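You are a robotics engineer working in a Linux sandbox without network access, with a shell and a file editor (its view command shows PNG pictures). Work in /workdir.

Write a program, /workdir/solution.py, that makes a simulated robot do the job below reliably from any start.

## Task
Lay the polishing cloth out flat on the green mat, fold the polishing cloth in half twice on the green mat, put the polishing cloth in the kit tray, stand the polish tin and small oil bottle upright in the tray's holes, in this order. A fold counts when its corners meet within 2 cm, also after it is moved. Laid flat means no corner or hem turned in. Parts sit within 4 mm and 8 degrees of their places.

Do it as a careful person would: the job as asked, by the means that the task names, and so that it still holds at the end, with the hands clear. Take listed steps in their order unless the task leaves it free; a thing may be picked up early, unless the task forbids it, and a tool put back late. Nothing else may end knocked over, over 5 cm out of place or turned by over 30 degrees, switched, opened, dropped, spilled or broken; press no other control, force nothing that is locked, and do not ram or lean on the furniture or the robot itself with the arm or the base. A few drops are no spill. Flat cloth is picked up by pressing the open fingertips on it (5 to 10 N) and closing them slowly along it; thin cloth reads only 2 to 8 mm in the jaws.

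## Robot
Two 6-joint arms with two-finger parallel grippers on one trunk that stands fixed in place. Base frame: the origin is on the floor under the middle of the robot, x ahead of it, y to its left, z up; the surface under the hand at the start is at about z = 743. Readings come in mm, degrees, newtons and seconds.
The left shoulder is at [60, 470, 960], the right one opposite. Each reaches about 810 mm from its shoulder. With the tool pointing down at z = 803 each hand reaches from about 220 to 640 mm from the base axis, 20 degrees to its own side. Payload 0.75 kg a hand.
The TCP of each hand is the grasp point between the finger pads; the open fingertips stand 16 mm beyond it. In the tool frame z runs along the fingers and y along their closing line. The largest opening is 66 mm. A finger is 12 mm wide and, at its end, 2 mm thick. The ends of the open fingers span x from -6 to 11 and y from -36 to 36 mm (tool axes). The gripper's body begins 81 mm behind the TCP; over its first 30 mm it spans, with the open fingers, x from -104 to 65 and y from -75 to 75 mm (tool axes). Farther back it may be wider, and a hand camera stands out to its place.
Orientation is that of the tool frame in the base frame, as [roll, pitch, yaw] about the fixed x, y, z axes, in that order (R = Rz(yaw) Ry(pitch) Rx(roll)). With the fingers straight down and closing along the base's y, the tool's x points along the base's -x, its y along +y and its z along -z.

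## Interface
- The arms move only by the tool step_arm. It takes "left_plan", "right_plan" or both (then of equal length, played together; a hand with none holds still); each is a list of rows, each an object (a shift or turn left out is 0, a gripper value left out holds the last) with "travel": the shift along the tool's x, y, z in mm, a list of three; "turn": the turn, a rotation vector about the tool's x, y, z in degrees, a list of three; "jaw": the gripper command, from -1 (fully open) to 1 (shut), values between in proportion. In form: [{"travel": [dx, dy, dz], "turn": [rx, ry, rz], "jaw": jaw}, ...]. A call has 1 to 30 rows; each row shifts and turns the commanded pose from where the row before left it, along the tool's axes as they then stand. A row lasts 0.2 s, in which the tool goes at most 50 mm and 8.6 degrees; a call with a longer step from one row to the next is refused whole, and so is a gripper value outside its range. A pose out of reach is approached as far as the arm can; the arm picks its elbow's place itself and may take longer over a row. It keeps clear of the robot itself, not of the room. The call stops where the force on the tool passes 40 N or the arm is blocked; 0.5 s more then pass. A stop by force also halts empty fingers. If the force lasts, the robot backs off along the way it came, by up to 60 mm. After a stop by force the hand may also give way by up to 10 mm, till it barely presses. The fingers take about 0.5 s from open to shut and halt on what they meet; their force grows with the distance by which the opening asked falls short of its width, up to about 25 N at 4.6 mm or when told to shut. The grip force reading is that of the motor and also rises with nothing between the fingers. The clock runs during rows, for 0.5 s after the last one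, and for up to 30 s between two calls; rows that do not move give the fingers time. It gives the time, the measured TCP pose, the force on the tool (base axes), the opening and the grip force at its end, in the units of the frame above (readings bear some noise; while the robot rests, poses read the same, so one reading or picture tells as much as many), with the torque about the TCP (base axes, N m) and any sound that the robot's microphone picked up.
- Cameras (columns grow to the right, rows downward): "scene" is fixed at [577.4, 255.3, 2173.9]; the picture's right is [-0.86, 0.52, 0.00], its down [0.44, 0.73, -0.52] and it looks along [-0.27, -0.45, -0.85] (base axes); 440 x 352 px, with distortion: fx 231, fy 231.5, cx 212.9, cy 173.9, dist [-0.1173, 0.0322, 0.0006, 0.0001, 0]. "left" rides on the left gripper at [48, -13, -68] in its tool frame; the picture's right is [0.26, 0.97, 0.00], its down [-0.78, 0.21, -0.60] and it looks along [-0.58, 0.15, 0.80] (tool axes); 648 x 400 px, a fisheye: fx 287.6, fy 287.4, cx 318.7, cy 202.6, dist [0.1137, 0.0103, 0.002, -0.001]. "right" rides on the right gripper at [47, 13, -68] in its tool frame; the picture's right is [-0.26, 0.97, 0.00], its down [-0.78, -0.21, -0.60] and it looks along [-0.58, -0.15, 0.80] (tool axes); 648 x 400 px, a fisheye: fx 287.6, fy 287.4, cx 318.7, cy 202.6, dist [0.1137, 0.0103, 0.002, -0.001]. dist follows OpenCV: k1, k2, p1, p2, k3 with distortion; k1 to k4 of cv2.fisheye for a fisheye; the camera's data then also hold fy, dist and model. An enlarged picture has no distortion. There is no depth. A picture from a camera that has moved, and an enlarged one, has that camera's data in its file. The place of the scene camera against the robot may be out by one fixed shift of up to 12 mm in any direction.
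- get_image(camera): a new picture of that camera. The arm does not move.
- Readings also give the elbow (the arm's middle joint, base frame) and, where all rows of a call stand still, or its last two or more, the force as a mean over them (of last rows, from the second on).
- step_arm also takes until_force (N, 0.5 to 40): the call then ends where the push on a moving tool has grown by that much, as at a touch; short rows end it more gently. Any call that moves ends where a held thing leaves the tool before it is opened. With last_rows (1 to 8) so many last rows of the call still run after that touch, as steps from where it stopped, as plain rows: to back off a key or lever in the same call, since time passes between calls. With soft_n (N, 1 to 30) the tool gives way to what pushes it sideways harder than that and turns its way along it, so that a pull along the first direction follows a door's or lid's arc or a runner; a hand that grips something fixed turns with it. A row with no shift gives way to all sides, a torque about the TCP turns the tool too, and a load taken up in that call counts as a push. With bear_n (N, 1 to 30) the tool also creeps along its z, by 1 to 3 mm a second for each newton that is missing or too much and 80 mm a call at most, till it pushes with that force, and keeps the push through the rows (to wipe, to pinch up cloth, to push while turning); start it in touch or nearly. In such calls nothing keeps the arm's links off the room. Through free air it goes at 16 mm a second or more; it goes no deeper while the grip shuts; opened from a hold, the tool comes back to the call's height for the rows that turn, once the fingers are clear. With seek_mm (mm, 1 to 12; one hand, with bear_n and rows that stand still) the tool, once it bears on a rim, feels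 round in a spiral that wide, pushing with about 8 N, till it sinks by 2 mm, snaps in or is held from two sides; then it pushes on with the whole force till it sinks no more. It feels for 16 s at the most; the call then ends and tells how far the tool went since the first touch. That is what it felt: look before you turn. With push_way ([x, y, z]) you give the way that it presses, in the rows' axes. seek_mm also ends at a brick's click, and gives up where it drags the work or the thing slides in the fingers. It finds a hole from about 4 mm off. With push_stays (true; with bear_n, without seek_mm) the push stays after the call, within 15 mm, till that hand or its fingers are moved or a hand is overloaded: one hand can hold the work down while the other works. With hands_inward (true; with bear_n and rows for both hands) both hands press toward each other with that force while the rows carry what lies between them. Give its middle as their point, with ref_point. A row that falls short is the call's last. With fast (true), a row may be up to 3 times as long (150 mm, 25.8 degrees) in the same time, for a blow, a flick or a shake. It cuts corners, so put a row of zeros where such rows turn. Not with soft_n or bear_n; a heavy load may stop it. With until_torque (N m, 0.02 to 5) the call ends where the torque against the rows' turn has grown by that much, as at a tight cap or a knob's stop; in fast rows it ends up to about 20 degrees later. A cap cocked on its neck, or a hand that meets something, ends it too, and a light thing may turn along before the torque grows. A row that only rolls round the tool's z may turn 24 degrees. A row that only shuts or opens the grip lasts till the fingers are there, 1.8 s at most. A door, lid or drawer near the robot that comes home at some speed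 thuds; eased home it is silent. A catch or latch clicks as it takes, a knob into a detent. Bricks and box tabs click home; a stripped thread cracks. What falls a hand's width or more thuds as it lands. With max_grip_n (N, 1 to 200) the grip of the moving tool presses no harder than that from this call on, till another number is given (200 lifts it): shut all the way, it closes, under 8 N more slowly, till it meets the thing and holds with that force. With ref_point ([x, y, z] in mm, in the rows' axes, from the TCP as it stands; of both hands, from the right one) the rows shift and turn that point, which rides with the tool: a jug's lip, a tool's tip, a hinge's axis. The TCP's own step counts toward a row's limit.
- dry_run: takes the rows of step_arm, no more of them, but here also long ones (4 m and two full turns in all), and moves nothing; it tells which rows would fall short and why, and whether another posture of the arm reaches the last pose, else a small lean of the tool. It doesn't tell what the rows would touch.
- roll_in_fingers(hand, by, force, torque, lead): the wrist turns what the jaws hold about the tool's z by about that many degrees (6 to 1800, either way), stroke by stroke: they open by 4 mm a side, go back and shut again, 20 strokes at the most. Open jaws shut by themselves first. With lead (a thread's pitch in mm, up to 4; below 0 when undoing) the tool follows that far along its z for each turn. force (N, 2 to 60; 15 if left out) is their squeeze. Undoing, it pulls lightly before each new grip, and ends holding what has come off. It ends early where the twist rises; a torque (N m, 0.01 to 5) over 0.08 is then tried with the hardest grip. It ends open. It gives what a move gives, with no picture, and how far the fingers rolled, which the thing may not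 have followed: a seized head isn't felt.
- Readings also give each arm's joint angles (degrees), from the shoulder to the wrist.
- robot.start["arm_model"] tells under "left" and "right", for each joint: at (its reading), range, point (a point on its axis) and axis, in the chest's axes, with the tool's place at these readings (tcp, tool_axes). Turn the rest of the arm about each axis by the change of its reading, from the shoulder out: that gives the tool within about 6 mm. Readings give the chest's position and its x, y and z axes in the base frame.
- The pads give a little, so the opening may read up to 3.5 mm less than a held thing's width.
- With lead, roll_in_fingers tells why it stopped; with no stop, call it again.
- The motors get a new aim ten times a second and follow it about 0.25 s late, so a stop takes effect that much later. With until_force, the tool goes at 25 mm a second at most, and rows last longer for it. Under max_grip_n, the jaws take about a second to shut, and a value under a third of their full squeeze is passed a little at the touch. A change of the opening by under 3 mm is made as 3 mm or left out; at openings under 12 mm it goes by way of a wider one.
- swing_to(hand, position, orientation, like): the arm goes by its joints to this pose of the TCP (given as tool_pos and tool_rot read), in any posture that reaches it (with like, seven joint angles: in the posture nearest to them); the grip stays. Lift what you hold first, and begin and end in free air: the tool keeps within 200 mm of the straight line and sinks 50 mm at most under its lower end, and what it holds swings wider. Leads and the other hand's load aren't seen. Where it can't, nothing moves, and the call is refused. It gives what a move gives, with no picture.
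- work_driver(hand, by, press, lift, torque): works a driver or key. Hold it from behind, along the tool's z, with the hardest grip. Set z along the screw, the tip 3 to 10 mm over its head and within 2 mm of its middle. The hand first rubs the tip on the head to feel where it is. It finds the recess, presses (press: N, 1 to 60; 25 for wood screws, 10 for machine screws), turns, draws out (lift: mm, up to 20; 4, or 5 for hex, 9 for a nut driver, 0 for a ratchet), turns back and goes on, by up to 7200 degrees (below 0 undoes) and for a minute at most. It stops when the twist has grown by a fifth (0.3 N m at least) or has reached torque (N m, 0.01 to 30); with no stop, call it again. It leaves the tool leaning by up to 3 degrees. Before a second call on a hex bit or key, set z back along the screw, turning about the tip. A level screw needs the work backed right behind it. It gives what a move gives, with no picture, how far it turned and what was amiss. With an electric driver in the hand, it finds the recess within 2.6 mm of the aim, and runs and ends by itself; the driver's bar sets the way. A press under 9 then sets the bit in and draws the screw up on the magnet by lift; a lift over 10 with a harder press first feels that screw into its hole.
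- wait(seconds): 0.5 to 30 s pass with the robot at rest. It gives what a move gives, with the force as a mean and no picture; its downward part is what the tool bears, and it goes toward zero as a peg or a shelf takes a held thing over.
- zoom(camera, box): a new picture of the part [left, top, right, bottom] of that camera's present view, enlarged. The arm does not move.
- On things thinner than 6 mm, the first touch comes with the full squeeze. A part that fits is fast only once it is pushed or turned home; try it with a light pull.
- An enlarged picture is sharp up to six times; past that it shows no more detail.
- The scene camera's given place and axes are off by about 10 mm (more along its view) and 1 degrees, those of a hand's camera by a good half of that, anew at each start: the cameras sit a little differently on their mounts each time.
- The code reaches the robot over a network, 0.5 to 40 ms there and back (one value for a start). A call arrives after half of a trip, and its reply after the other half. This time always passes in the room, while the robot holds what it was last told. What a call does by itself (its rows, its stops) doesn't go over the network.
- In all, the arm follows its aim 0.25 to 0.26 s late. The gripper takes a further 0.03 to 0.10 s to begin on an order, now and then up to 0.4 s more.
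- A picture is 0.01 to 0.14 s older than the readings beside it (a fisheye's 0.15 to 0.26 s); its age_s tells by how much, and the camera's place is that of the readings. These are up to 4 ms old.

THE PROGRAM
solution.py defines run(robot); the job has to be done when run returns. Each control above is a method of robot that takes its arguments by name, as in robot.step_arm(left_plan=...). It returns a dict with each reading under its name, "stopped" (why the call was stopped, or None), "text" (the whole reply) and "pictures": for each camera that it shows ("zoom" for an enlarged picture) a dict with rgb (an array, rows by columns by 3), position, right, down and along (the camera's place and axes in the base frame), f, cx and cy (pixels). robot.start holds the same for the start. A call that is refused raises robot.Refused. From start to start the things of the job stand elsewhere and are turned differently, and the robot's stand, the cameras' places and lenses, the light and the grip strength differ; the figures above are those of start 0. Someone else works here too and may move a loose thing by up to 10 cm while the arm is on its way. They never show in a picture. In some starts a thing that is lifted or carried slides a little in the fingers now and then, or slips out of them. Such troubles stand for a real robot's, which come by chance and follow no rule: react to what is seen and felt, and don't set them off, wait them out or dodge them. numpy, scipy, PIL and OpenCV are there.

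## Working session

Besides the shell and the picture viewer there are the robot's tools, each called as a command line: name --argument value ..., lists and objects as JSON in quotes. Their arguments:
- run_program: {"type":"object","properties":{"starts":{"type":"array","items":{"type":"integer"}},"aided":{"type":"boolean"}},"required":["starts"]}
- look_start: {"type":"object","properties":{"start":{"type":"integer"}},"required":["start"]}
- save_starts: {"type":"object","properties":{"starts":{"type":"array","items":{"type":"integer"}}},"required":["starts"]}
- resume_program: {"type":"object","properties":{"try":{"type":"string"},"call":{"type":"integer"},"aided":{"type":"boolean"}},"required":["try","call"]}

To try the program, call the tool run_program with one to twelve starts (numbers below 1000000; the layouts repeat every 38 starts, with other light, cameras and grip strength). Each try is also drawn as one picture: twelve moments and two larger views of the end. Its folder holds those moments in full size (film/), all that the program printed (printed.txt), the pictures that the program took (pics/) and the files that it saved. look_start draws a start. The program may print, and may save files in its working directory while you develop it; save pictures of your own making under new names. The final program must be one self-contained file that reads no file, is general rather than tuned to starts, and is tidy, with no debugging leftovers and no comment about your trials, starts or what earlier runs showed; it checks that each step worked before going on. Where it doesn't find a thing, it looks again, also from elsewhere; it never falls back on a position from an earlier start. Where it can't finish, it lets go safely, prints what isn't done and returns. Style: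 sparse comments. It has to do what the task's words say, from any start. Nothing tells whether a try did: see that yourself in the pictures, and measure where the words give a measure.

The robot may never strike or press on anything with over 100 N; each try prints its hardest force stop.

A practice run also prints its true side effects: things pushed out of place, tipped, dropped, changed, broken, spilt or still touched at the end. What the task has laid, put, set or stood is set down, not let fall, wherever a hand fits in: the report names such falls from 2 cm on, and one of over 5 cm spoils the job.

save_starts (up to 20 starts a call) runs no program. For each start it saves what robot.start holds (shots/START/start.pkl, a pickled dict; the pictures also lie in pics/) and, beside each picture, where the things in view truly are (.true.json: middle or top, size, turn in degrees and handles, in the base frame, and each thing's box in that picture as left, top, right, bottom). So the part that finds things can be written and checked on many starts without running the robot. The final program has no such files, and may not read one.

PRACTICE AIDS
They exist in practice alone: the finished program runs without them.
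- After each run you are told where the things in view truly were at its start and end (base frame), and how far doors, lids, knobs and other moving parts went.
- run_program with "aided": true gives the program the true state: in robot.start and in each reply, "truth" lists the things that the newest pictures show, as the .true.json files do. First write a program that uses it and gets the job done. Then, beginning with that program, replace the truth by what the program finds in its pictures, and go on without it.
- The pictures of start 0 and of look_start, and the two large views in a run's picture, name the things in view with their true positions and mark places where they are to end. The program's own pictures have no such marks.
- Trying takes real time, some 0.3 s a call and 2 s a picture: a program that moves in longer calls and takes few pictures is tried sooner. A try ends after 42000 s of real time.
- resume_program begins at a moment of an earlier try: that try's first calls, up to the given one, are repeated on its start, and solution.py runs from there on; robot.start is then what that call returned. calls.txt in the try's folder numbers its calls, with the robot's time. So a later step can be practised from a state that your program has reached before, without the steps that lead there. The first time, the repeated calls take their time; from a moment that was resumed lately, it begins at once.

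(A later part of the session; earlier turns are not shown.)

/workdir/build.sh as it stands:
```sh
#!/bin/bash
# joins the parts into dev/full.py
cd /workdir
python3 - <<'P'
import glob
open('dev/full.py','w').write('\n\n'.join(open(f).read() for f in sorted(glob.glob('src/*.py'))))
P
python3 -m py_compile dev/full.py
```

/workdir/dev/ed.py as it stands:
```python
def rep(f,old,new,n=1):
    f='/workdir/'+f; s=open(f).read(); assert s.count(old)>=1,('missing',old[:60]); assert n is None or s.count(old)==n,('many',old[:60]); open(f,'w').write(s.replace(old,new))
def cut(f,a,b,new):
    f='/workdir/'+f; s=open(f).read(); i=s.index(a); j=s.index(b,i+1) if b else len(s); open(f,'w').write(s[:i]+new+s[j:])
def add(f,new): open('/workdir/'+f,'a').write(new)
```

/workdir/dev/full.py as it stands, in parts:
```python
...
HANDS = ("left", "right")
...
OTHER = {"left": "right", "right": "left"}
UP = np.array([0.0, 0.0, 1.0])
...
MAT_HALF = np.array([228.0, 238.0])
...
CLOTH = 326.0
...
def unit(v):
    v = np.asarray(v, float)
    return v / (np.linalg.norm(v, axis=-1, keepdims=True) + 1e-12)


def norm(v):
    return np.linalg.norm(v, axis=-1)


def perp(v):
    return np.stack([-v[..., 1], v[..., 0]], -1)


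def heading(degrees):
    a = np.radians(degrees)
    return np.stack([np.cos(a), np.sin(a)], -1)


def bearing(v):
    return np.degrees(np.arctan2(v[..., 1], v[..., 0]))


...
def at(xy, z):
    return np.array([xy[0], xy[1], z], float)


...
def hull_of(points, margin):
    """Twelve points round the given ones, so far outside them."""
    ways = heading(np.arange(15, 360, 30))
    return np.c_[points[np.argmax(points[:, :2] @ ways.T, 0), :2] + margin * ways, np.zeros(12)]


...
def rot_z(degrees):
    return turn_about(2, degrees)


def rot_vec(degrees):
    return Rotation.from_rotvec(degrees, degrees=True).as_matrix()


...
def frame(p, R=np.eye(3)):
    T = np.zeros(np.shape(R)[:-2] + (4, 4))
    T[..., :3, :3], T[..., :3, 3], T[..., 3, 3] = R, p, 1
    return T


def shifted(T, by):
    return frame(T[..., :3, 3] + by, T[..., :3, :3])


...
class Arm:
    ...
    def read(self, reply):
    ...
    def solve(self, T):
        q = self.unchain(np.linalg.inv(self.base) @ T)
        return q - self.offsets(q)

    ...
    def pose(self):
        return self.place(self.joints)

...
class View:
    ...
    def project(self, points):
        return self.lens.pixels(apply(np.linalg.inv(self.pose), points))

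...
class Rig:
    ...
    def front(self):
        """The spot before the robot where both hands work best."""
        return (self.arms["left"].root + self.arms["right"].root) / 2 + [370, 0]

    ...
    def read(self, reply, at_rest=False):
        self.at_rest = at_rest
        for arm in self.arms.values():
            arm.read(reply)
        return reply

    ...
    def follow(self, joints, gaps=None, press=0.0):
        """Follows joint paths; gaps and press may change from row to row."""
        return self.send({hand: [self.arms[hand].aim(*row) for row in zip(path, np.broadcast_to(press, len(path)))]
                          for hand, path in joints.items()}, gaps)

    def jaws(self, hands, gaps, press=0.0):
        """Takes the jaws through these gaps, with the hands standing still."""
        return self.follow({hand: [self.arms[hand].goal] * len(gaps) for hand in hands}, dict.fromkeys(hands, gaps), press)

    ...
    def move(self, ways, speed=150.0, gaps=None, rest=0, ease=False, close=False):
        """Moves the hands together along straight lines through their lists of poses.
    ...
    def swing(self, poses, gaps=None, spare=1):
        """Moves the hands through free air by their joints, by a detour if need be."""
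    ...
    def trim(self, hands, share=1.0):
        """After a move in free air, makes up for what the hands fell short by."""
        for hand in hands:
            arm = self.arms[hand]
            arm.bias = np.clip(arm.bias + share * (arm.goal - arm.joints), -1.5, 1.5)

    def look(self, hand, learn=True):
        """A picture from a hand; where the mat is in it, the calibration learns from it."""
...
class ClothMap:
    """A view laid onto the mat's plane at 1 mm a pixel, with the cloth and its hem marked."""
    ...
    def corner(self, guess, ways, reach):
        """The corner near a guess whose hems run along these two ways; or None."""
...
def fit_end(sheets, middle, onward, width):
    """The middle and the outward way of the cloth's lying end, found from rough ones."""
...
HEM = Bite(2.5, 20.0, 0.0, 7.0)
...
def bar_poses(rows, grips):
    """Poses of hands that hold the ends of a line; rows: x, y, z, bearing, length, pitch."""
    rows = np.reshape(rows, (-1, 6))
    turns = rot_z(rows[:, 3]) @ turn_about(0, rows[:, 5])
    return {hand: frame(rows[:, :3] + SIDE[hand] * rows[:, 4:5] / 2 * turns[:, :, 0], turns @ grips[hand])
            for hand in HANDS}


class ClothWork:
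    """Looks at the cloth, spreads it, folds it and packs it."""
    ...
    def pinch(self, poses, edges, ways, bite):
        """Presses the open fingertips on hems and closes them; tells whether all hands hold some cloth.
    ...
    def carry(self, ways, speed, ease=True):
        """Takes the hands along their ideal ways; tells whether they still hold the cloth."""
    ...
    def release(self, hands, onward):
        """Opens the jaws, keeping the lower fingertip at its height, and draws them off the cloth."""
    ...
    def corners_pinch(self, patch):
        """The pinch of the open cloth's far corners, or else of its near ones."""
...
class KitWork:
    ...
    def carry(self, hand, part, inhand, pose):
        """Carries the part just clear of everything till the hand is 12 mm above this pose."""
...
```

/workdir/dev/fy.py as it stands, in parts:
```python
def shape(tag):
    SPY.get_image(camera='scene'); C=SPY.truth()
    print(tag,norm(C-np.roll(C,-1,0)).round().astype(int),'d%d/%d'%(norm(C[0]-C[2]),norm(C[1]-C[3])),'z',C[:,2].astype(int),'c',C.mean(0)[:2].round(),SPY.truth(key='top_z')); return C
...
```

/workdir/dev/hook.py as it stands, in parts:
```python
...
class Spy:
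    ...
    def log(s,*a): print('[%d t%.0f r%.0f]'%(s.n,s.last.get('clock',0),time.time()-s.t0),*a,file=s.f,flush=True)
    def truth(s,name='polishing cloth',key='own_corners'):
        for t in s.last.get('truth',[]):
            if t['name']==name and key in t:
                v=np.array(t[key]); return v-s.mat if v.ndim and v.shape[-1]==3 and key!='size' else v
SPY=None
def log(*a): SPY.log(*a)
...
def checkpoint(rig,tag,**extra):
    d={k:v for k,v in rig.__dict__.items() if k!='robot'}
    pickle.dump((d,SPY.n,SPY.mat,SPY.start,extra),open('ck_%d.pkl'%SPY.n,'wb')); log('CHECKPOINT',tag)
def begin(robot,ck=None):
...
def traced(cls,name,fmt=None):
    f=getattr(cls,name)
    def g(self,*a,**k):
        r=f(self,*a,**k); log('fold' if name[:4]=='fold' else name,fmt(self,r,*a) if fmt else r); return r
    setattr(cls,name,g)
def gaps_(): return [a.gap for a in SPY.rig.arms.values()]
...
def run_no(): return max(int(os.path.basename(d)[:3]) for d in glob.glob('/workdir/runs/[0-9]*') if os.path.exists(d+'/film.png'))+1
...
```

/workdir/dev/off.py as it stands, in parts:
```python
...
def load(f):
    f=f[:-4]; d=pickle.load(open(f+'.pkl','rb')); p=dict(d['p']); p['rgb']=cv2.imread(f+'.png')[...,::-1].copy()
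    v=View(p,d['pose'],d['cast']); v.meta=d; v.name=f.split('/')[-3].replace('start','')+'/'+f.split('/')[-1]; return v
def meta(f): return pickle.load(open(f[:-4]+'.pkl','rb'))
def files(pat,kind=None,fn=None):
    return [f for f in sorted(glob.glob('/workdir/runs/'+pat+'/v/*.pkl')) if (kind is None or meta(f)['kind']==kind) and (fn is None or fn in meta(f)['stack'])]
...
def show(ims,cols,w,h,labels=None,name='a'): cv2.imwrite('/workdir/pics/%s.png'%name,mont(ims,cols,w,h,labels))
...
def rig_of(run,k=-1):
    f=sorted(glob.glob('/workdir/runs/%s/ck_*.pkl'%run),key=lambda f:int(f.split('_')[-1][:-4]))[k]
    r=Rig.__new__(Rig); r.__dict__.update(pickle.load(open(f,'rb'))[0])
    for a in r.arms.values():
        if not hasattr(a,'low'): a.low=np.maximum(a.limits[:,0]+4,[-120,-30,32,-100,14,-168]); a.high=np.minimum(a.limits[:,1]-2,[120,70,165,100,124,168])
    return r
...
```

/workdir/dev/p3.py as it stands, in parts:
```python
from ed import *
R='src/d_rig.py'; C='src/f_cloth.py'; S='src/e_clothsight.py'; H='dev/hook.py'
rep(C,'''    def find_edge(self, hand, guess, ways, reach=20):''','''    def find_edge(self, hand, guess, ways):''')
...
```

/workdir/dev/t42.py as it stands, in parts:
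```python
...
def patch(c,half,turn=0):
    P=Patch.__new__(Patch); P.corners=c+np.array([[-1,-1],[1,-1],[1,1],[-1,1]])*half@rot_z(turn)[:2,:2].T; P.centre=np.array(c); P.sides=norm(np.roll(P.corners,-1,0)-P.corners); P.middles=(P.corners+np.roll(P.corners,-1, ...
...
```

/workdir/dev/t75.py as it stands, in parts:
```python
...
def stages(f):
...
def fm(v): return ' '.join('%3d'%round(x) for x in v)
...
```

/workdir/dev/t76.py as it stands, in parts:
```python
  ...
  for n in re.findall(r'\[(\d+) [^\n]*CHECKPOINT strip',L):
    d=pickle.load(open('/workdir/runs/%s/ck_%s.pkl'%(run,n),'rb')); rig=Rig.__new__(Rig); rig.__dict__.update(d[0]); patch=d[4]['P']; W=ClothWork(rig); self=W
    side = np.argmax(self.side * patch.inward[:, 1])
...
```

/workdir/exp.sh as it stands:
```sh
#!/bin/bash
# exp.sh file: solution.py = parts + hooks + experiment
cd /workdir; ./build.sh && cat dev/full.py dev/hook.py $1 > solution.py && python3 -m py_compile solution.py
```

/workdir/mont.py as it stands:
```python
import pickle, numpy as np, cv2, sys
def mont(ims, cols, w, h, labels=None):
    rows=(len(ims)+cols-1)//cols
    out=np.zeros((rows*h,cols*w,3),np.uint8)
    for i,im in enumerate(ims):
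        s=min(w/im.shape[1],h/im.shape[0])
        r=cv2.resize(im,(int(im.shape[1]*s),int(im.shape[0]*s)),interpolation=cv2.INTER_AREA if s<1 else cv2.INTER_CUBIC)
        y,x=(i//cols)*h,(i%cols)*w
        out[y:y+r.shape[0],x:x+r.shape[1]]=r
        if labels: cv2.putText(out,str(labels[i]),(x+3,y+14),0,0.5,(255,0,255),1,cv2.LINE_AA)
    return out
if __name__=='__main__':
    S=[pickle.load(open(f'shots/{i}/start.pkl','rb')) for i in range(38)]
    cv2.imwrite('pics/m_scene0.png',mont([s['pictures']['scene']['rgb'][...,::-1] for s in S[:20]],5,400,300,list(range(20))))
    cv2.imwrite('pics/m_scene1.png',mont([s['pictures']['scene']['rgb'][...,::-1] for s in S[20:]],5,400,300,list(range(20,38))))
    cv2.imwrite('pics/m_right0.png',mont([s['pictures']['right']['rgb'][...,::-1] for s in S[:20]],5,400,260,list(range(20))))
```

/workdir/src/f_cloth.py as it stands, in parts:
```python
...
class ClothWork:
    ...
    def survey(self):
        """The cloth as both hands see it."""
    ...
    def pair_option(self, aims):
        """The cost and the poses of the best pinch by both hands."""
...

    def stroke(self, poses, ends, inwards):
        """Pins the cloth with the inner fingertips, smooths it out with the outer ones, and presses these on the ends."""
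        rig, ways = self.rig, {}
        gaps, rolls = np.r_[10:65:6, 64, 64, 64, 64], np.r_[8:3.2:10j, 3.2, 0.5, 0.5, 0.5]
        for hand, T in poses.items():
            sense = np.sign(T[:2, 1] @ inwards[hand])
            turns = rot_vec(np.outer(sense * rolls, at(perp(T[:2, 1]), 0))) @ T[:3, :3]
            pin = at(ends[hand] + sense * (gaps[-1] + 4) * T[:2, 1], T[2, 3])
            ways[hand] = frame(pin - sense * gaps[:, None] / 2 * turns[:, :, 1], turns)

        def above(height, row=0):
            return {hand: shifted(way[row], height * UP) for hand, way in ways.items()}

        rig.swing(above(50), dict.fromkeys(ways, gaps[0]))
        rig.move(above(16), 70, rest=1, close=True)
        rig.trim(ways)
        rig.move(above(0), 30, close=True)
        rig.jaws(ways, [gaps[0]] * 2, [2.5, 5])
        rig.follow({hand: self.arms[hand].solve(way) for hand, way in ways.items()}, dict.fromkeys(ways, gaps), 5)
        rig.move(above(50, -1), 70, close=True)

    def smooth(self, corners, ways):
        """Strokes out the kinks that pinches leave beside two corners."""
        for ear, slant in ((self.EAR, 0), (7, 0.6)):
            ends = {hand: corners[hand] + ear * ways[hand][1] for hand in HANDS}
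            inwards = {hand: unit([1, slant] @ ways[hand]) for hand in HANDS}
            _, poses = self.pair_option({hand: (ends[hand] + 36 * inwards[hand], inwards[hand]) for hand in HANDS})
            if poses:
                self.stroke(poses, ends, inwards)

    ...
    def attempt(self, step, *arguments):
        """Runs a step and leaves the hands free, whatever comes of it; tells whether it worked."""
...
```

```bash
cd /workdir/dev && cat > t81.py <<'E'
# error sources of fold 1: per corner (left,right) as (outward along hem, beyond the hem)
from t75 import *
R=[]
for f in sorted(sum([glob.glob('/workdir/runs/%s/log.txt'%p) for p in sys.argv[1].split(',')],[])):
    run=f.split('/')[-2]; L=open(f).read(); S=[(int(n),C) for k,n,C in stages(f) if k=='strip']
    for m in re.finditer(r'\[(\d+) t\d+ r\d+\] fit_end \[(.*?)\] (\S+) true \[(.*?)\] (\S+)',L):
        n=int(m[1]); off=np.array(m[4].split(),float); rot=float(m[5]); nx=[s for s in S if 0<s[0]-n<60]
        if not nx: continue
        C=nx[0][1]; d=meta('/workdir/runs/%s/v/%04d_right.pkl'%(run,n)); T=[np.array(t['own_corners'])-d['mat'] for t in d['truth'] if t['name']=='polishing cloth'][0]
        lo=np.argsort(T[:,2])[:2]; hi=np.argsort(T[:,2])[2:]; lo=lo[np.argsort(-T[lo,1])]; hi=hi[np.argsort(-T[hi,1])]
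        end=T[lo,:2].mean(0)-off; u=heading(bearing(T[lo[0]]-T[lo[1]])-rot); o=perp(u); o=o*np.sign(o@(end-T[hi,:2].mean(0)))
        def co(P): return np.c_[(P[:,:2]-end)@u*[1,-1]-161,(P[:,:2]-end)@o]
        H=np.array([d['arms'][h][0][:3,3] for h in HANDS]); ear=norm(T[hi]-H)
        pin=L[:m.start()].rsplit('CHECKPOINT',1)[1].count('find_edge')
        row=np.r_[co(T[lo]).T.ravel(),(co(C[lo])-co(T[lo])).T.ravel(),co(C[hi]).T.ravel(),C[hi,2],ear]; R.append(row)
        print('%2s %4d %+d'%(run[9:],n,1 if rig_of(run).front[1]>0 else -1),'fit',fm(row[:4]),'|moved',fm(row[4:8]),'|top',fm(row[8:12]),'|z',fm(row[12:14]),'|ear',fm(ear),pin)
R=np.array(R); print(R.mean(0).round(1)); print(R.std(0).round(1))
E
python3 t81.py '095*'; python3 t81.py '086*' | tail -2
```

```text
11  123 -1 fit -15   1 -16  -1 |moved  -1   3  -9  -2 |top  -1  -5  -7  -7 |z   8   9 |ear  23  22 2
11  274 -1 fit  -1  -4   2   1 |moved   1   3   0   2 |top -10   7  -7  -9 |z   3   6 |ear  24  32 2
11  520 -1 fit   2  -1   0  -2 |moved   2  -2   1  -7 |top -11   1   3  -6 |z  16   7 |ear  20  32 2
13  155 +1 fit  -4  -1   1   1 |moved   2   1 -10   2 |top  -1  -3  -5  -2 |z   6   5 |ear  12  30 2
13  649 +1 fit   0  -1  -1   1 |moved   6  -9   6 -15 |top  -6 -16   0   6 |z  20   8 |ear  25  31 2
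13  783 +1 fit  -2  -3   0   2 |moved   0   5  -1   1 |top   3 -17  -5   1 |z  10  20 |ear  35  22 2
17  142 -1 fit  -9   1  -5   0 |moved  -1  -2 -13   4 |top  -5   0  -2  -6 |z   5   3 |ear  18  24 3
17  252 -1 fit   1  -2   3  -1 |moved   1   3  -9   2 |top  -2  -8  -5  12 |z   2   2 |ear  22  16 3
17  627 -1 fit  -5  -2   2  -1 |moved   2   5  -8  -1 |top  -7   0  -4  -5 |z   6   6 |ear  15  22 2
22  335 +1 fit  -2  -2   2   2 |moved   1   1  -4  -9 |top  -5  -6   6   3 |z  10   1 |ear  21  25 4
22  612 +1 fit  -6   0   0   2 |moved   3   0  -3  -7 |top   2  -8   4   8 |z  14  13 |ear  24  23 5
22 1007 +1 fit   2  -5  -1  -5 |moved  -1   4   9  -3 |top  -6  -5  -3   0 |z  11  10 |ear  19  32 2
25  451 -1 fit  -2  -1  -1   0 |moved  -4   4 -10  18 |top -10  -1   2   8 |z   5  20 |ear  28  23 2
25  619 -1 fit  -2  -6  -1  -1 |moved   1   2   2 -14 |top -12   2  13  -9 |z  15   9 |ear  22  23 2
25  813 -1 fit   0  -2  -3   1 |moved   1   2   2  -3 |top  -7  -2  -2  -5 |z  12  14 |ear  28  20 3
26  140 -1 fit   0   0   0  -3 |moved   0   3  -1 -12 |top  -7   3   4 -10 |z  11  10 |ear  24  24 3
26  411 -1 fit   0  -7  -1   3 |moved  -1   6  -5   4 |top  -6  -7  -8   0 |z   8  12 |ear  28  17 2
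26  644 -1 fit  -3  -1  -5   0 |moved  -1   7  -6  -5 |top -12   2  -5  -9 |z   6  15 |ear  30  26 3
 3  132 -1 fit  -2  -5   1   0 |moved   0   1 -16  38 |top  -2 -11  -6  16 |z   4  24 |ear  34  26 2
 3  258 -1 fit   2  -6   0   1 |moved   2   8   2  -2 |top  -1   2  -2  -4 |z   8   6 |ear  23  23 2
 3  455 -1 fit   3  -4   0  -2 |moved  -1   6  -3  -6 |top  -6   2  -1 -12 |z   7   7 |ear  28  31 2
32  179 +1 fit  -3   1   0   1 |moved   1   6  -7   0 |top  -2   2   0   4 |z   5   5 |ear  20  31 6
32  749 +1 fit  -4  -1   2   1 |moved   6  -1  18 -15 |top -12   1   4 -12 |z  19   6 |ear  24  32 2
32 1073 +1 fit  -7   1  -1   0 |moved   3   2  -5  -6 |top  -4  -1  -4 -11 |z   6  11 |ear  31  20 2
37  209 +1 fit  -5   1   2   3 |moved  -3   6   7 -17 |top  -9   1   7   3 |z  16   1 |ear  21  19 2
37  494 +1 fit  -3  -1   1   0 |moved  -3   3  26 -13 |top -11   2  11 -11 |z  19   7 |ear  22  32 4
37  622 +1 fit  -3  -4  -1   1 |moved  -3  10  15   5 |top  -5   7  -3 -15 |z   5   3 |ear  15  29 4
 9  208 -1 fit   3 -14   0 -12 |moved   2   4 -10   4 |top -11   6  -3   4 |z   7   7 |ear  21  26 3
 9  499 -1 fit  -3  -5   1  -5 |moved   6   2   0  -7 |top  -8   2  -6  -9 |z  18  12 |ear  26  35 2
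 9  756 -1 fit  -4   0  -1   0 |moved   3   4  -8  -7 |top  -6   8  -1  -9 |z   1   3 |ear  24  33 4
[-2.4 -2.4 -0.7 -0.4  0.8  2.9 -1.3 -2.3 -6.  -1.5 -0.9 -2.9  9.4  8.7 23.5 26.1]
[ 3.7  3.1  3.4  2.9  2.6  3.4  9.2 10.6  4.   6.   5.2  7.8  5.4  5.6  5.3  5.2]
[-5.6 -4.6 -1.2 -0.4  1.3  1.3  2.9  3.  -8.3 -4.6 -0.4 -2.7 12.  12.  22.7 24.3]
[ 5.3  5.4  3.7  3.7  2.4  2.8  7.1  6.6  6.2  4.8 10.   6.2  6.   5.   7.1  5.8]
```

```bash
cd /workdir && cat > dev/e30.py <<'E'
def fold_x(self, patch):
    poses, corners, ways = self.corners_pinch(patch)
    if not self.pinch(poses, corners, ways, HEM): return False
    first, sense = self.bar, np.sign(ways["left"][0, 0])
    grips = {hand: rot_z(-first[3]) @ T[:3, :3] for hand, T in poses.items()}
    aside = sense * (first[:2] - np.mean(list(corners.values()), 0)) @ heading(first[3])
    onward = sense * heading(0)
    end = np.clip(self.rig.front - [28, 30 * self.side], [97, 175] - MAT_HALF, MAT_HALF - [97, 175]) + CLOTH / 4 * onward
    def fold(arc, pitch, *pace):
        rows = [(*end + aside * perp(onward) - short * onward, z, bearing(sense * perp(onward)), first[4] - 1, sense * pitch) for short, z in arc]
        return self.carry(bar_poses(rows, grips), *pace)
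    width = patch.sides[np.argmin(patch.inward @ onward)]
    def tr(t): log('T',t,SPY.truth().round().astype(int).tolist())
    for k,(a,b) in enumerate(((0,1),(1,3),(3,4),(4,5),(5,6))):
        fold(self.ARC[a:b], 10*(k>0), 90)
        end, onward = fit_end([ClothMap(self.rig.look(hand), end) for hand in HANDS], end, onward, width); tr(self.ARC[b-1])
    self.rig.trim(HANDS); fold(self.ARC[-1:], 10, 40, False); [self.rig.look(h) for h in HANDS]; tr('down')
    self.release(HANDS, 0.4 * onward); [self.rig.look(h) for h in HANDS]; tr('free')
@guarded
def run(robot):
    global SNAP
    SNAP=False
    rig=begin(robot,['095_start37/ck_456.pkl','095_start25/ck_437.pkl'][run_no()-96]); W=ClothWork(rig); fold_x(W,SPY.extra['P'])
E
./exp.sh dev/e30.py
```

```text
(no output)
```

resume_program --try "095_start37" --call 456 --aided true

```text
start 37: the program ran to its end; ended at 752 s after 65 calls; force stops 0; side effects: none; picture: runs/096_start37/film.png
truly, at the start (base frame, mm): polishing cloth middle [438.0, -98.0, 761.0], its own corners [[413.0, -5.0, 744.0], [465.0, -107.0, 744.0], [529.0, -173.0, 744.0], [341.0, -104.0, 744.0]], 25% lying open; green mat top [443.0, -19.0, 743.0], turned -90.0 degrees; kit tray top [364.0, -404.0, 745.0], turned -90.0 degrees; polish tin middle [418.0, 273.0, 754.0], turned -32.0 degrees; small oil bottle middle [529.0, 269.0, 777.0], turned 78.0 degrees; kit tray middle [403.0, -404.0, 755.0], turned -90.0 degrees
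truly, at the end (base frame, mm): polishing cloth middle [384.0, -15.0, 745.0], its own corners [[330.0, -178.0, 760.0], [313.0, 124.0, 762.0], [287.0, 135.0, 744.0], [324.0, -184.0, 744.0]], 50% lying open; green mat top [443.0, -19.0, 743.0], turned -90.0 degrees; kit tray top [364.0, -404.0, 745.0], turned -90.0 degrees; polish tin middle [418.0, 273.0, 754.0], turned -32.0 degrees; small oil bottle middle [529.0, 269.0, 777.0], turned 78.0 degrees; kit tray middle [403.0, -404.0, 755.0], turned -90.0 degrees
```

```bash
cd /workdir/dev && grep -E "fit_end| T |pinch" ../runs/096_start37/log.txt | cut -c1-150; cat > t82.py <<'E'
# montage of the last looks of a run, with true corners
from off import *
F=files(sys.argv[1]); F=eval('F[%s]'%sys.argv[2]); ims=[]; lab=[]
for f in F:
    v=load(f); im=v.rgb[...,::-1].copy(); T=truth(v)
    if T is not None:
        for u in v.project(T): cv2.circle(im,(int(u[0]),int(u[1])),4,(255,0,255),1)
    ims.append(im); lab.append(v.name)
c=int(sys.argv[3]); w=int(sys.argv[4]) if len(sys.argv)>4 else 400
show(ims,c,w,w*400//648,lab)
E
python3 t82.py '096*' '-12:' 4 380
```

```text
[492 t726 r97] pinch (True, [1.7, 1.7], [('l', [132, 92, 3], -81, 29), ('r', [120, -162, 1], 87, 6)], 'W22')
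[496 t731 r114] fit_end [-10.5   6.5] 1 true [-0.4 -0.8] 0.3
[496 t731 r114] T (153, 232) [[43, -166, 229], [36, 141, 215], [-134, 154, 1], [-128, -164, 1]]
[500 t735 r128] fit_end [3. 0.] -1 true [-1.4 -0.3] 1.2
[500 t735 r128] T (135, 135) [[18, -157, 133], [4, 148, 119], [-133, 155, 1], [-125, -164, 1]]
[504 t738 r140] fit_end [-1.  5.] 1 true [-0.4 -5.3] 0.5
[504 t738 r140] T (90, 92) [[-27, -161, 90], [-36, 146, 80], [-133, 155, 1], [-125, -164, 1]]
[508 t742 r153] fit_end [0. 0.] 0 true [-0.4 -5.3] 0.3
[508 t742 r153] T (50, 50) [[-64, -155, 50], [-79, 152, 37], [-133, 155, 1], [-125, -164, 1]]
[512 t745 r164] fit_end [-2. -7.] 2 true [-2.4  3.7] -0.0
[512 t745 r164] T (24, 26) [[-90, -156, 25], [-104, 151, 16], [-141, 157, 1], [-125, -162, 1]]
[516 t748 r174] T down [[-105, -158, 17], [-120, 138, 9], [-145, 156, 1], [-119, -164, 1]]
[521 t752 r186] T free [[-113, -159, 17], [-130, 143, 19], [-156, 154, 1], [-119, -165, 1]]
```

View /workdir/pics/a.png

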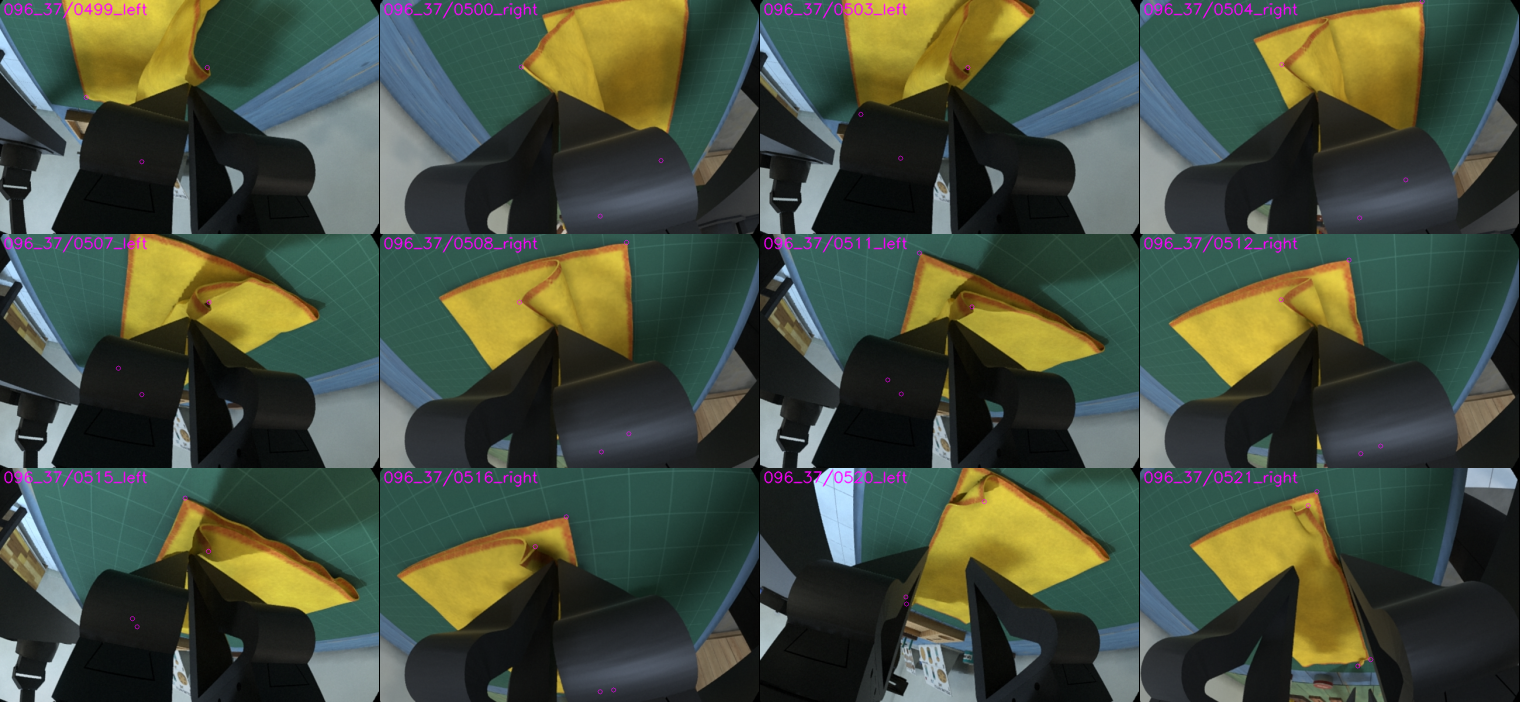

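```bash
cd /workdir && cat > dev/e30.py <<'E'
def fold_x(self, patch):
    poses, corners, ways = self.corners_pinch(patch)
    if not self.pinch(poses, corners, ways, HEM): return False
    first, sense = self.bar, np.sign(ways["left"][0, 0])
    grips = {hand: rot_z(-first[3]) @ T[:3, :3] for hand, T in poses.items()}
    aside = sense * (first[:2] - np.mean(list(corners.values()), 0)) @ heading(first[3])
    onward = sense * heading(0)
    end = np.clip(self.rig.front - [28, 30 * self.side], [97, 175] - MAT_HALF, MAT_HALF - [97, 175]) + CLOTH / 4 * onward
    def fold(arc, pitch, *pace):
        rows = [(*end + aside * perp(onward) - short * onward, z, bearing(sense * perp(onward)), first[4] + 3, sense * pitch) for short, z in arc]
        return self.carry(bar_poses(rows, grips), *pace)
    width = patch.sides[np.argmin(patch.inward @ onward)]
    def see():
        SPY.get_image(camera='scene'); T=SPY.truth()[lo]; u=unit((T[0]-T[1])[:2]); o=perp(u)*np.sign(perp(u)@onward); return T[:,:2].mean(0),o,T[:,:2]
    fold(self.ARC[:1],0,100); SPY.get_image(camera='scene'); T=SPY.truth(); lo=np.argsort(T[:,2])[:2]; lo=lo[np.argsort(-T[lo,1])]; e0,o0=end,onward
    for a,b in VAR:
        end,onward,T0=see()
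        fold([(162-b,162),(135-.7*a-b,135),(90-a,92),(50-.6*a,50),(24-.25*a,26)],10,90); _,_,T1=see()
        fold([(12,12)],10,40,False); _,_,T2=see()
        fold([(-8,12)],10,40,False); _,o,T3=see(); H=np.array([self.arms[h].pose[:2,3] for h in HANDS])
        print((a,b),'moved',((T1-T0)@onward).round(),((T2-T0)@onward).round(),'short',((T3-H)@o).round(),'aside',((H-T3)@perp(o)).mean().round(),gaps_())
        fold([(50,50),(135,135)],10,120); end,onward=e0,o0; fold(self.ARC[:1],0,100)
VAR=[(0,0),(20,0),(40,0),(-15,0),(20,20),(0,0),(20,0),(40,0)]
@guarded
def run(robot):
    global SNAP
    SNAP=False
    rig=begin(robot,['095_start37/ck_456.pkl','095_start25/ck_437.pkl','095_start32/ck_735.pkl'][run_no()-97]); W=ClothWork(rig); fold_x(W,SPY.extra['P'])
E
./exp.sh dev/e30.py
```

```text
(no output)
```

resume_program --try "095_start37" --call 456 --aided true

```text
start 37: the program ran to its end; ended at 833 s after 117 calls; force stops 0; side effects: care cloth is still touched; picture: runs/097_start37/film.png
truly, at the start (base frame, mm): polishing cloth middle [438.0, -98.0, 761.0], its own corners [[413.0, -5.0, 744.0], [465.0, -107.0, 744.0], [529.0, -173.0, 744.0], [341.0, -104.0, 744.0]], 25% lying open; green mat top [443.0, -19.0, 743.0], turned -90.0 degrees; kit tray top [364.0, -404.0, 745.0], turned -90.0 degrees; polish tin middle [418.0, 273.0, 754.0], turned -32.0 degrees; small oil bottle middle [529.0, 269.0, 777.0], turned 78.0 degrees; kit tray middle [403.0, -404.0, 755.0], turned -90.0 degrees
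truly, at the end (base frame, mm): polishing cloth middle [426.0, -29.0, 837.0], its own corners [[469.0, -195.0, 983.0], [480.0, 119.0, 970.0], [320.0, 132.0, 744.0], [323.0, -187.0, 744.0]], 49% lying open; green mat top [443.0, -19.0, 743.0], turned -90.0 degrees; polish tin middle [418.0, 273.0, 754.0], turned -32.0 degrees; small oil bottle middle [529.0, 269.0, 777.0], turned 78.0 degrees; kit tray middle [403.0, -404.0, 755.0], turned -90.0 degrees
(0, 0) moved [0. 0.] [7. 0.] short [16.  1.] aside 1.0 [1.7, 1.5]
(20, 0) moved [-1. -1.] [2. 0.] short [11. -3.] aside 1.0 [1.7, 1.5]
(40, 0) moved [-5.  0.] [-4.  0.] short [ -1. -11.] aside 3.0 [1.7, 1.5]
(-15, 0) moved [-4. -0.] [5. 0.] short [11. -3.] aside 1.0 [1.7, 1.5]
(20, 20) moved [-5. -3.] [-4. -4.] short [  1. -13.] aside 2.0 [1.7, 1.5]
(0, 0) moved [-4. -2.] [ 4. -2.] short [12. -3.] aside 1.0 [1.7, 1.5]
(20, 0) moved [-2.  0.] [4. 0.] short [11. -4.] aside 1.0 [1.7, 1.5]
(40, 0) moved [-6. -1.] [-5.  0.] short [ 6. -1.] aside 2.0 [1.7, 1.5]
```

resume_program --try "095_start25" --call 437 --aided true

```text
start 25: the program ran to its end; ended at 790 s after 84 calls; force stops 0; side effects: care cloth is still touched; picture: runs/098_start25/film.png
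truly, at the start (base frame, mm): polishing cloth middle [459.0, 85.0, 756.0], its own corners [[372.0, 138.0, 744.0], [453.0, 63.0, 744.0], [587.0, 59.0, 749.0], [372.0, 69.0, 744.0]], 25% lying open; green mat top [493.0, 81.0, 743.0], turned -90.0 degrees; kit tray top [414.0, -304.0, 745.0], turned -90.0 degrees; polish tin middle [329.0, 388.0, 754.0], turned 165.0 degrees; small oil bottle middle [512.0, 371.0, 777.0], turned 117.0 degrees
truly, at the end (base frame, mm): polishing cloth middle [421.0, 21.0, 836.0], its own corners [[467.0, 180.0, 984.0], [312.0, 175.0, 746.0], [321.0, -144.0, 744.0], [476.0, -122.0, 971.0]], 50% lying open; green mat top [493.0, 81.0, 743.0], turned -90.0 degrees; kit tray top [414.0, -304.0, 745.0], turned -90.0 degrees; small oil bottle middle [512.0, 371.0, 777.0], turned 117.0 degrees; kit tray middle [453.0, -304.0, 755.0], turned -90.0 degrees
(0, 0) moved [-10.  11.] [-10.  14.] short [-5. 18.] aside 0.0 [1.9, 1.9]
(20, 0) moved [-13.   6.] [-13.   5.] short [-14.  10.] aside 1.0 [1.9, 1.9]
(40, 0) moved [-12.   4.] [-12.   6.] short [-9. 12.] aside 4.0 [1.9, 1.9]
(-15, 0) moved [-14.   6.] [-13.  19.] short [-3. 28.] aside 2.0 [1.9, 1.9]
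(20, 20) moved [-11.   3.] [-10.   7.] short [-10.  16.] aside 3.0 [1.9, 1.5]
(0, 0) moved [-13.   8.] [-13.  17.] short [-5. 25.] aside 1.0 [1.9, 1.5]
(20, 0) moved [-13.   4.] [-14.  10.] short [-11.  19.] aside 2.0 [1.9, 1.5]
(40, 0) moved [-12.   4.] [-12.   6.] short [-13.   9.] aside 4.0 [1.9, 1.5]
```

```bash
cd /workdir/dev && python3 - <<'E'
from ed import *
f='src/f_cloth.py'
cut(f,'    def stroke(self','    def smooth(self','''    def rub(self, ways, gaps):
        """Presses the fingertips on the cloth and takes them through these poses and gaps."""
        rig = self.rig

        def above(height, row=0):
            return {hand: shifted(way[row], height * UP) for hand, way in ways.items()}

        rig.swing(above(50), dict.fromkeys(ways, gaps[0]))
        rig.move(above(16), 70, rest=1, close=True)
        rig.trim(ways)
        rig.move(above(0), 30, close=True)
        rig.jaws(ways, [gaps[0]] * 2, [2.5, 5])
        rig.follow({hand: self.arms[hand].solve(way) for hand, way in ways.items()}, dict.fromkeys(ways, gaps), 5)
        rig.move(above(50, -1), 70, close=True)

    def stroke(self, poses, ends, inwards):
        """Pins the cloth with the inner fingertips, smooths it out with the outer ones, and presses these on the ends."""
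        ways, gaps, rolls = {}, np.r_[10:65:6, 64, 64, 64, 64], np.r_[8:3.2:10j, 3.2, 0.5, 0.5, 0.5]
        for hand, T in poses.items():
            sense = np.sign(T[:2, 1] @ inwards[hand])
            turns = rot_vec(np.outer(sense * rolls, at(perp(T[:2, 1]), 0))) @ T[:3, :3]
            pin = at(ends[hand] + sense * (gaps[-1] + 4) * T[:2, 1], T[2, 3])
            ways[hand] = frame(pin - sense * gaps[:, None] / 2 * turns[:, :, 1], turns)
        self.rub(ways, gaps)

    def stretch(self, corners, by):
        """Draws two corners apart with the fingertips pressed on the cloth between them."""
        corners = dict(zip(HANDS, sorted(corners, key=lambda corner: -corner[1])))
        outs = {hand: unit(corners[hand] - corners[OTHER[hand]]) for hand in HANDS}
        _, poses = self.pair_option({hand: (corners[hand] + (by / 2 - 45) * outs[hand], perp(outs[hand])) for hand in HANDS})
        if poses:
            self.rub({hand: np.array([shifted(T, at(-left * outs[hand], 0)) for left in np.r_[by / 2:0:5j, 0, 0]])
                      for hand, T in poses.items()}, np.full(7, 20))

''')
E
cd /workdir && cat > dev/e31.py <<'E'
def dg(C): return norm(C[0]-C[2])-norm(C[1]-C[3])
def tdg(P):
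    T=SPY.truth(); T=T[[np.argmin(norm(T[:,:2]-c)) for c in P.corners]]; return 'true %.0f seen %.0f'%(dg(T[:,:2]),dg(P.corners)),norm(T-np.roll(T,1,0)).round(),T[:,2],'r%.0f'%P.ragged
def strip(W):
    P=W.survey(); T=SPY.truth(); T=T[np.argsort(-T[:,1])]; print('strip',(T[0]-T[1]),(T[2]-T[3]),T[:,2]); checkpoint(W.rig,'strip',P=P); return P
traced(Rig,'follow',lambda s,r,*a:'apart %.0f cmd %.0f'%(norm((s.arms['left'].pose-s.arms['right'].pose)[:2,3]),norm((s.arms['left'].target-s.arms['right'].target)[:2,3])))
@guarded
def run(robot):
    global SNAP
    SNAP=False
    rig=begin(robot,['095_start11/ck_107.pkl','095_start9/ck_181.pkl','095_start3/ck_116.pkl'][run_no()-99]); W=ClothWork(rig); P=SPY.extra['P']; SPY.get_image(camera='scene'); W.LEAD=0
    W.extent=hull_of(P.ring,20)
    for k in range(4):
        print(*tdg(P)); d=dg(P.corners)
        if abs(d)<5 or k==3: break
        W.stretch(P.corners[int(d>0)::2],abs(d)/2+8); P=W.survey()
    checkpoint(rig,'flat',P=P); W.attempt(W.fold_over,P); strip(W)
E
./exp.sh dev/e31.py
```

```text
(no output)
```

resume_program --try "095_start11" --call 107 --aided true

```text
start 11: the program ran to its end; ended at 303 s after 98 calls; force stops 0; side effects: none; picture: runs/099_start11/film.png
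truly, at the start (base frame, mm): polishing cloth middle [401.0, -46.0, 757.0], its own corners [[327.0, 48.0, 744.0], [412.0, -49.0, 744.0], [512.0, -138.0, 744.0], [331.0, -57.0, 744.0]], 27% lying open; green mat top [393.0, 31.0, 743.0], turned -90.0 degrees; kit tray top [314.0, -354.0, 745.0], turned -90.0 degrees; polish tin middle [355.0, 324.0, 754.0], turned 81.0 degrees; small oil bottle middle [434.0, 327.0, 777.0], turned 94.0 degrees; kit tray middle [353.0, -354.0, 755.0], turned -90.0 degrees
truly, at the end (base frame, mm): polishing cloth middle [402.0, 36.0, 746.0], its own corners [[328.0, 198.0, 745.0], [307.0, -116.0, 747.0], [314.0, -122.0, 744.0], [360.0, 186.0, 745.0]], 50% lying open; green mat top [393.0, 31.0, 743.0], turned -90.0 degrees; kit tray top [314.0, -354.0, 745.0], turned -90.0 degrees; polish tin middle [355.0, 324.0, 754.0], turned 81.0 degrees; small oil bottle middle [434.0, 327.0, 777.0], turned 94.0 degrees; kit tray middle [353.0, -354.0, 755.0], turned -90.0 degrees
true 46 seen 26 [313. 315. 318. 303.] [1. 2. 3. 1.] r8
true 40 seen 20 [314. 324. 316. 308.] [1. 2. 3. 1.] r8
true 37 seen 15 [314. 325. 318. 308.] [1. 2. 3. 1.] r9
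true 34 seen 13 [313. 326. 320. 308.] [1. 2. 3. 1.] r8
strip [-32.  12.   0.] [-7.  6.  3.] [2. 2. 4. 1.]
```

```bash
cd /workdir/dev && grep -A2 "jaws" ../runs/099_start11/log.txt | grep -v "^--" | cut -c1-170 | head -6;  grep -B1 "jaws" ../runs/099_start11/log.txt | head -1; cat > t83.py <<'E'
# top maps of checkpoints with true corners: run/n ...
from off import *
from t75 import stages
ims=[];lab=[]; H=int(sys.argv[1]); sc=float(sys.argv[2])
for spec in sys.argv[4:]:
    run,n=spec.split('/'); run=run.replace('_','_start'); P=pickle.load(open('/workdir/runs/%s/ck_%s.pkl'%(run,n),'rb'))[4]['P']; T=[C for k,m,C in stages('/workdir/runs/%s/log.txt'%run) if m==n][-1]
    g=np.moveaxis(np.mgrid[H:-H:-1/sc,H:-H:-1/sc],0,-1)+P.centre; v=P.sheets[0].view
    im=cv2.remap(v.rgb[...,::-1].copy(),v.project(np.dstack([g,np.full(g.shape[:2],2)])).astype(np.float32),None,cv2.INTER_LINEAR)
    px=lambda p:tuple(((P.centre+H-p[:2])*sc)[::-1].astype(int).tolist())
    cv2.polylines(im,[np.array([px(c) for c in P.corners])],True,(255,255,255),1)
    for t in T: cv2.circle(im,px(t),3,(255,0,255),1)
    ims.append(im); lab.append(spec)
show(ims,int(sys.argv[3]),im.shape[1],im.shape[0],lab)
E
python3 t83.py 195 1 4 095_11/107 095_9/181 095_17/116 095_3/116 095_25/437 095_37/456 095_11/258 095_13/767
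```

```text
[112 t171 r9] jaws [('l', array([-1. ,  0.5,  0.3]), array([ 2.,  0., 14.]), 19.8, 0.2), ('r', array([0.6, 0.4, 3. ]), array([-6., -7., 11.]), 20.1, 0.3)]
[113 t173 r16] follow apart 366 cmd 377
[114 t174 r18] follow apart 376 cmd 377
[124 t190 r34] jaws [('l', array([-2. ,  1.5,  0.3]), array([-4.,  5., 14.]), 20.1, 0.3), ('r', array([0.5, 2.9, 3. ]), array([-8., -6., 11.]), 19.5, 0.0)]
[125 t192 r41] follow apart 368 cmd 381
[126 t193 r45] follow apart 380 cmd 381
[112 t171 r9] follow apart 358 cmd 356
```

View /workdir/pics/a.png

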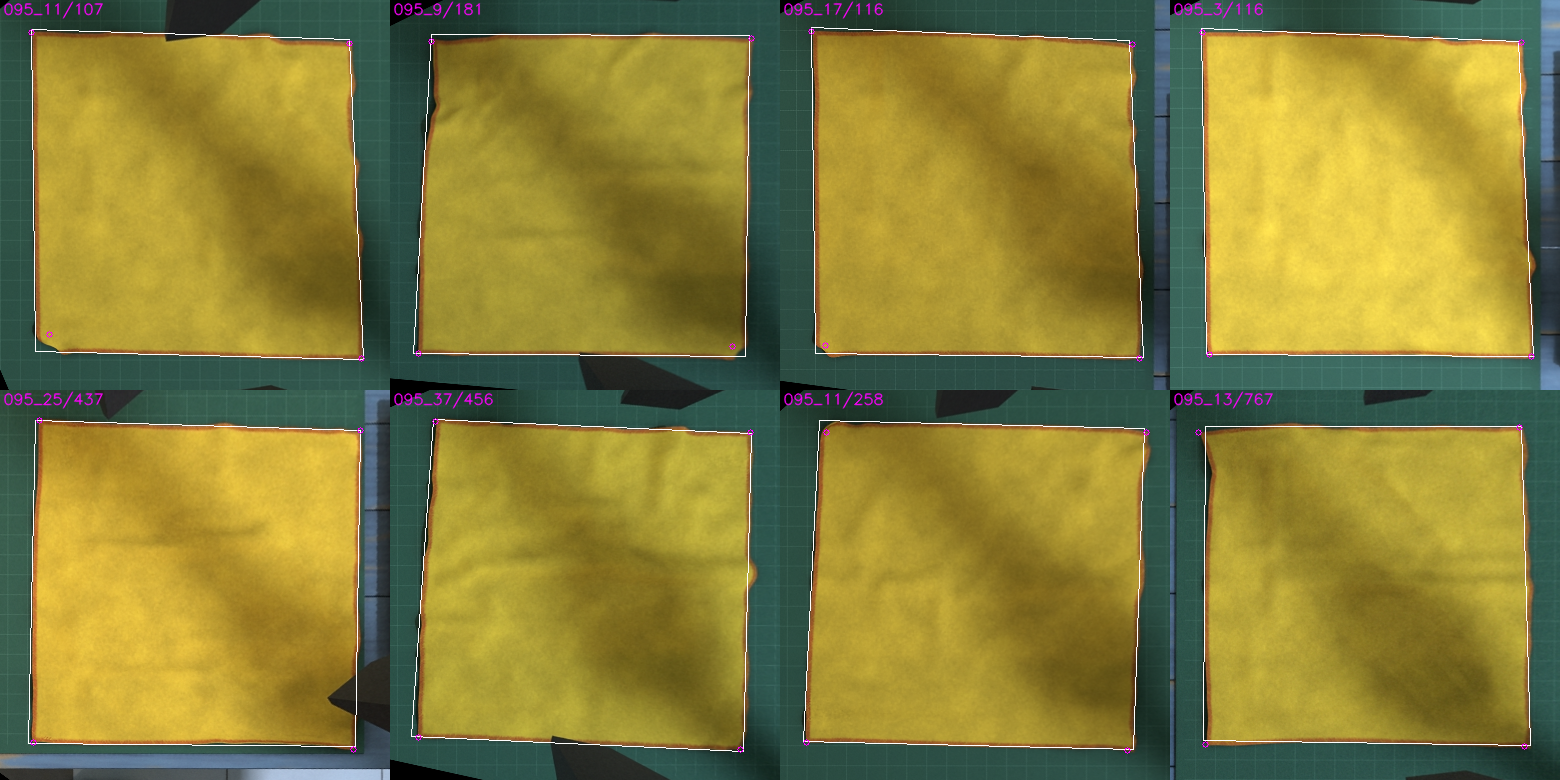

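```bash
cd /workdir/dev && cat > t84.py <<'E'
from t75 import *
A=[];B=[]
for f in sorted(sum([glob.glob('/workdir/runs/%s/log.txt'%p) for p in sys.argv[1].split(',')],[])):
    run=f.split('/')[-2]; S=stages(f)
    for (k,n,C),nx in zip(S,S[1:]+[('',)]):
        if k!='flat': continue
        P=pickle.load(open('/workdir/runs/%s/ck_%s.pkl'%(run,n),'rb'))[4]['P']; o=[np.argmin(norm(C[:,:2]-c)) for c in P.corners]; C=C[o]
        tuck=((C[:,:2]-P.corners)*unit(P.centre-P.corners)).sum(1)
        for i in range(4): A.append((tuck[i],P.blunt[i],C[i,2],i,int(run[9:]),int(n)))
        if nx[0]=='strip' and tuck.max()<10:
            D=nx[2][o]; Q=P.corners; d=norm(Q[0]-Q[2])-norm(Q[1]-Q[3]); r=D[1]-D[0]; l=D[2]-D[3]
            B.append((d,1 if rig_of(run).front[1]>0 else -1,1,(l-r)[0],(l+r)[1]/2,(l+r)[0]/2,(l-r)[1]))
A=np.array(A); B=np.array(B)
print('tuck blunt z corner'); print(A[(A[:,0]>8)|(A[:,1]>6.5)].round().astype(int).tolist())
w=np.linalg.lstsq(B[:,:3],B[:,3:],rcond=None)[0]; print(len(B),'diag sd',B[:,0].std(),'\ncols: rot, shift along, beyond, length; rows diag, side, 1\n',w,'\nsd',B[:,3:].std(0),(B[:,3:]-B[:,:3]@w).std(0))
E
python3 t84.py '095*'; python3 t84.py '086*'
```

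```text
tuck blunt z corner
[[21, 9, 1, 3, 11, 107], [14, 6, 17, 2, 11, 258], [13, 6, 1, 3, 17, 116], [6, 8, 1, 1, 26, 395], [12, 10, 17, 3, 26, 617], [4, 8, 9, 0, 3, 244], [6, 8, 13, 1, 3, 244], [5, 7, 10, 0, 3, 441], [16, 9, 1, 0, 9, 181], [11, 9, 13, 0, 9, 483]]
24 diag sd 11.040958366535985 
cols: rot, shift along, beyond, length; rows diag, side, 1
 [[-0.77  0.22  0.1   0.13]
 [ 7.41  1.72  0.32  0.25]
 [ 1.34 -1.   -0.41 -7.62]] 
sd [13.03  4.72  6.52  4.34] [7.34 3.54 6.42 4.08]
tuck blunt z corner
[[10, 5, 8, 2, 11, 112], [7, 8, 1, 2, 13, 457], [14, 12, 1, 3, 13, 563], [21, 12, 16, 0, 17, 489], [12, 10, 1, 1, 17, 568], [9, 7, 1, 1, 17, 685], [7, 8, 16, 0, 22, 157], [9, 5, 9, 3, 26, 390], [14, 11, 1, 2, 26, 496], [11, 8, 2, 3, 26, 650], [11, 6, 19, 3, 32, 110], [18, 7, 18, 1, 32, 392], [8, 9, 1, 0, 32, 469], [6, 8, 1, 1, 32, 469], [6, 7, 1, 3, 32, 686], [9, 5, 1, 0, 37, 155], [17, 11, 11, 1, 37, 413], [14, 8, 11, 3, 37, 413], [9, 6, 1, 2, 37, 508], [15, 6, 10, 0, 37, 783], [14, 10, 13, 2, 37, 783], [4, 7, 1, 3, 37, 783], [23, 10, 8, 2, 9, 159], [9, 7, 8, 1, 9, 722], [22, 8, 10, 3, 9, 722], [20, 9, 6, 1, 9, 857]]
15 diag sd 11.149049427289404 
cols: rot, shift along, beyond, length; rows diag, side, 1
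 [[-0.46  0.09 -0.02 -0.08]
 [-0.15 -0.57  0.12 -0.5 ]
 [-4.03 -3.13  2.3  -8.47]] 
sd [9.12 5.1  6.38 7.41] [7.55 4.95 6.38 7.35]
```

```bash
cd /workdir && sed -i "s/abs(d)\/2+8/abs(d)\/2+19/; s/\['095_start11\/ck_107.pkl','095_start9\/ck_181.pkl','095_start3\/ck_116.pkl'\]\[run_no()-99\]/['095_start3\/ck_116.pkl','095_start11\/ck_258.pkl'][run_no()-100]/" dev/e31.py && ./exp.sh dev/e31.py
```

```text
(no output)
```

resume_program --try "095_start3" --call 116 --aided true

```text
start 3: the program ran to its end; ended at 268 s after 63 calls; force stops 0; side effects: none; picture: runs/100_start3/film.png
truly, at the start (base frame, mm): polishing cloth middle [380.0, 110.0, 761.0], its own corners [[317.0, 189.0, 744.0], [388.0, 115.0, 744.0], [488.0, 10.0, 744.0], [319.0, 130.0, 748.0]], 21% lying open; green mat top [443.0, 131.0, 743.0], turned -90.0 degrees; kit tray top [364.0, -254.0, 745.0], turned -90.0 degrees; polish tin middle [497.0, 422.0, 754.0], turned 90.0 degrees; small oil bottle middle [262.0, 423.0, 777.0], turned -114.0 degrees; kit tray middle [403.0, -254.0, 755.0], turned -90.0 degrees
truly, at the end (base frame, mm): polishing cloth middle [385.0, 61.0, 745.0], its own corners [[323.0, 231.0, 748.0], [307.0, -79.0, 767.0], [293.0, -94.0, 744.0], [316.0, 229.0, 746.0]], 51% lying open; green mat top [443.0, 131.0, 743.0], turned -90.0 degrees; kit tray top [364.0, -254.0, 745.0], turned -90.0 degrees; polish tin middle [497.0, 422.0, 754.0], turned 90.0 degrees; small oil bottle middle [262.0, 423.0, 777.0], turned -114.0 degrees; kit tray middle [403.0, -254.0, 755.0], turned -90.0 degrees
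true 21 seen 25 [322. 314. 319. 322.] [1. 1. 1. 3.] r4
true 10 seen 7 [320. 325. 325. 326.] [1. 1. 1. 3.] r3
true 1 seen -2 [321. 327. 325. 327.] [1. 1. 1. 3.] r3
strip [7. 2. 2.] [14. 15. 23.] [ 5.  3. 24.  1.]
```

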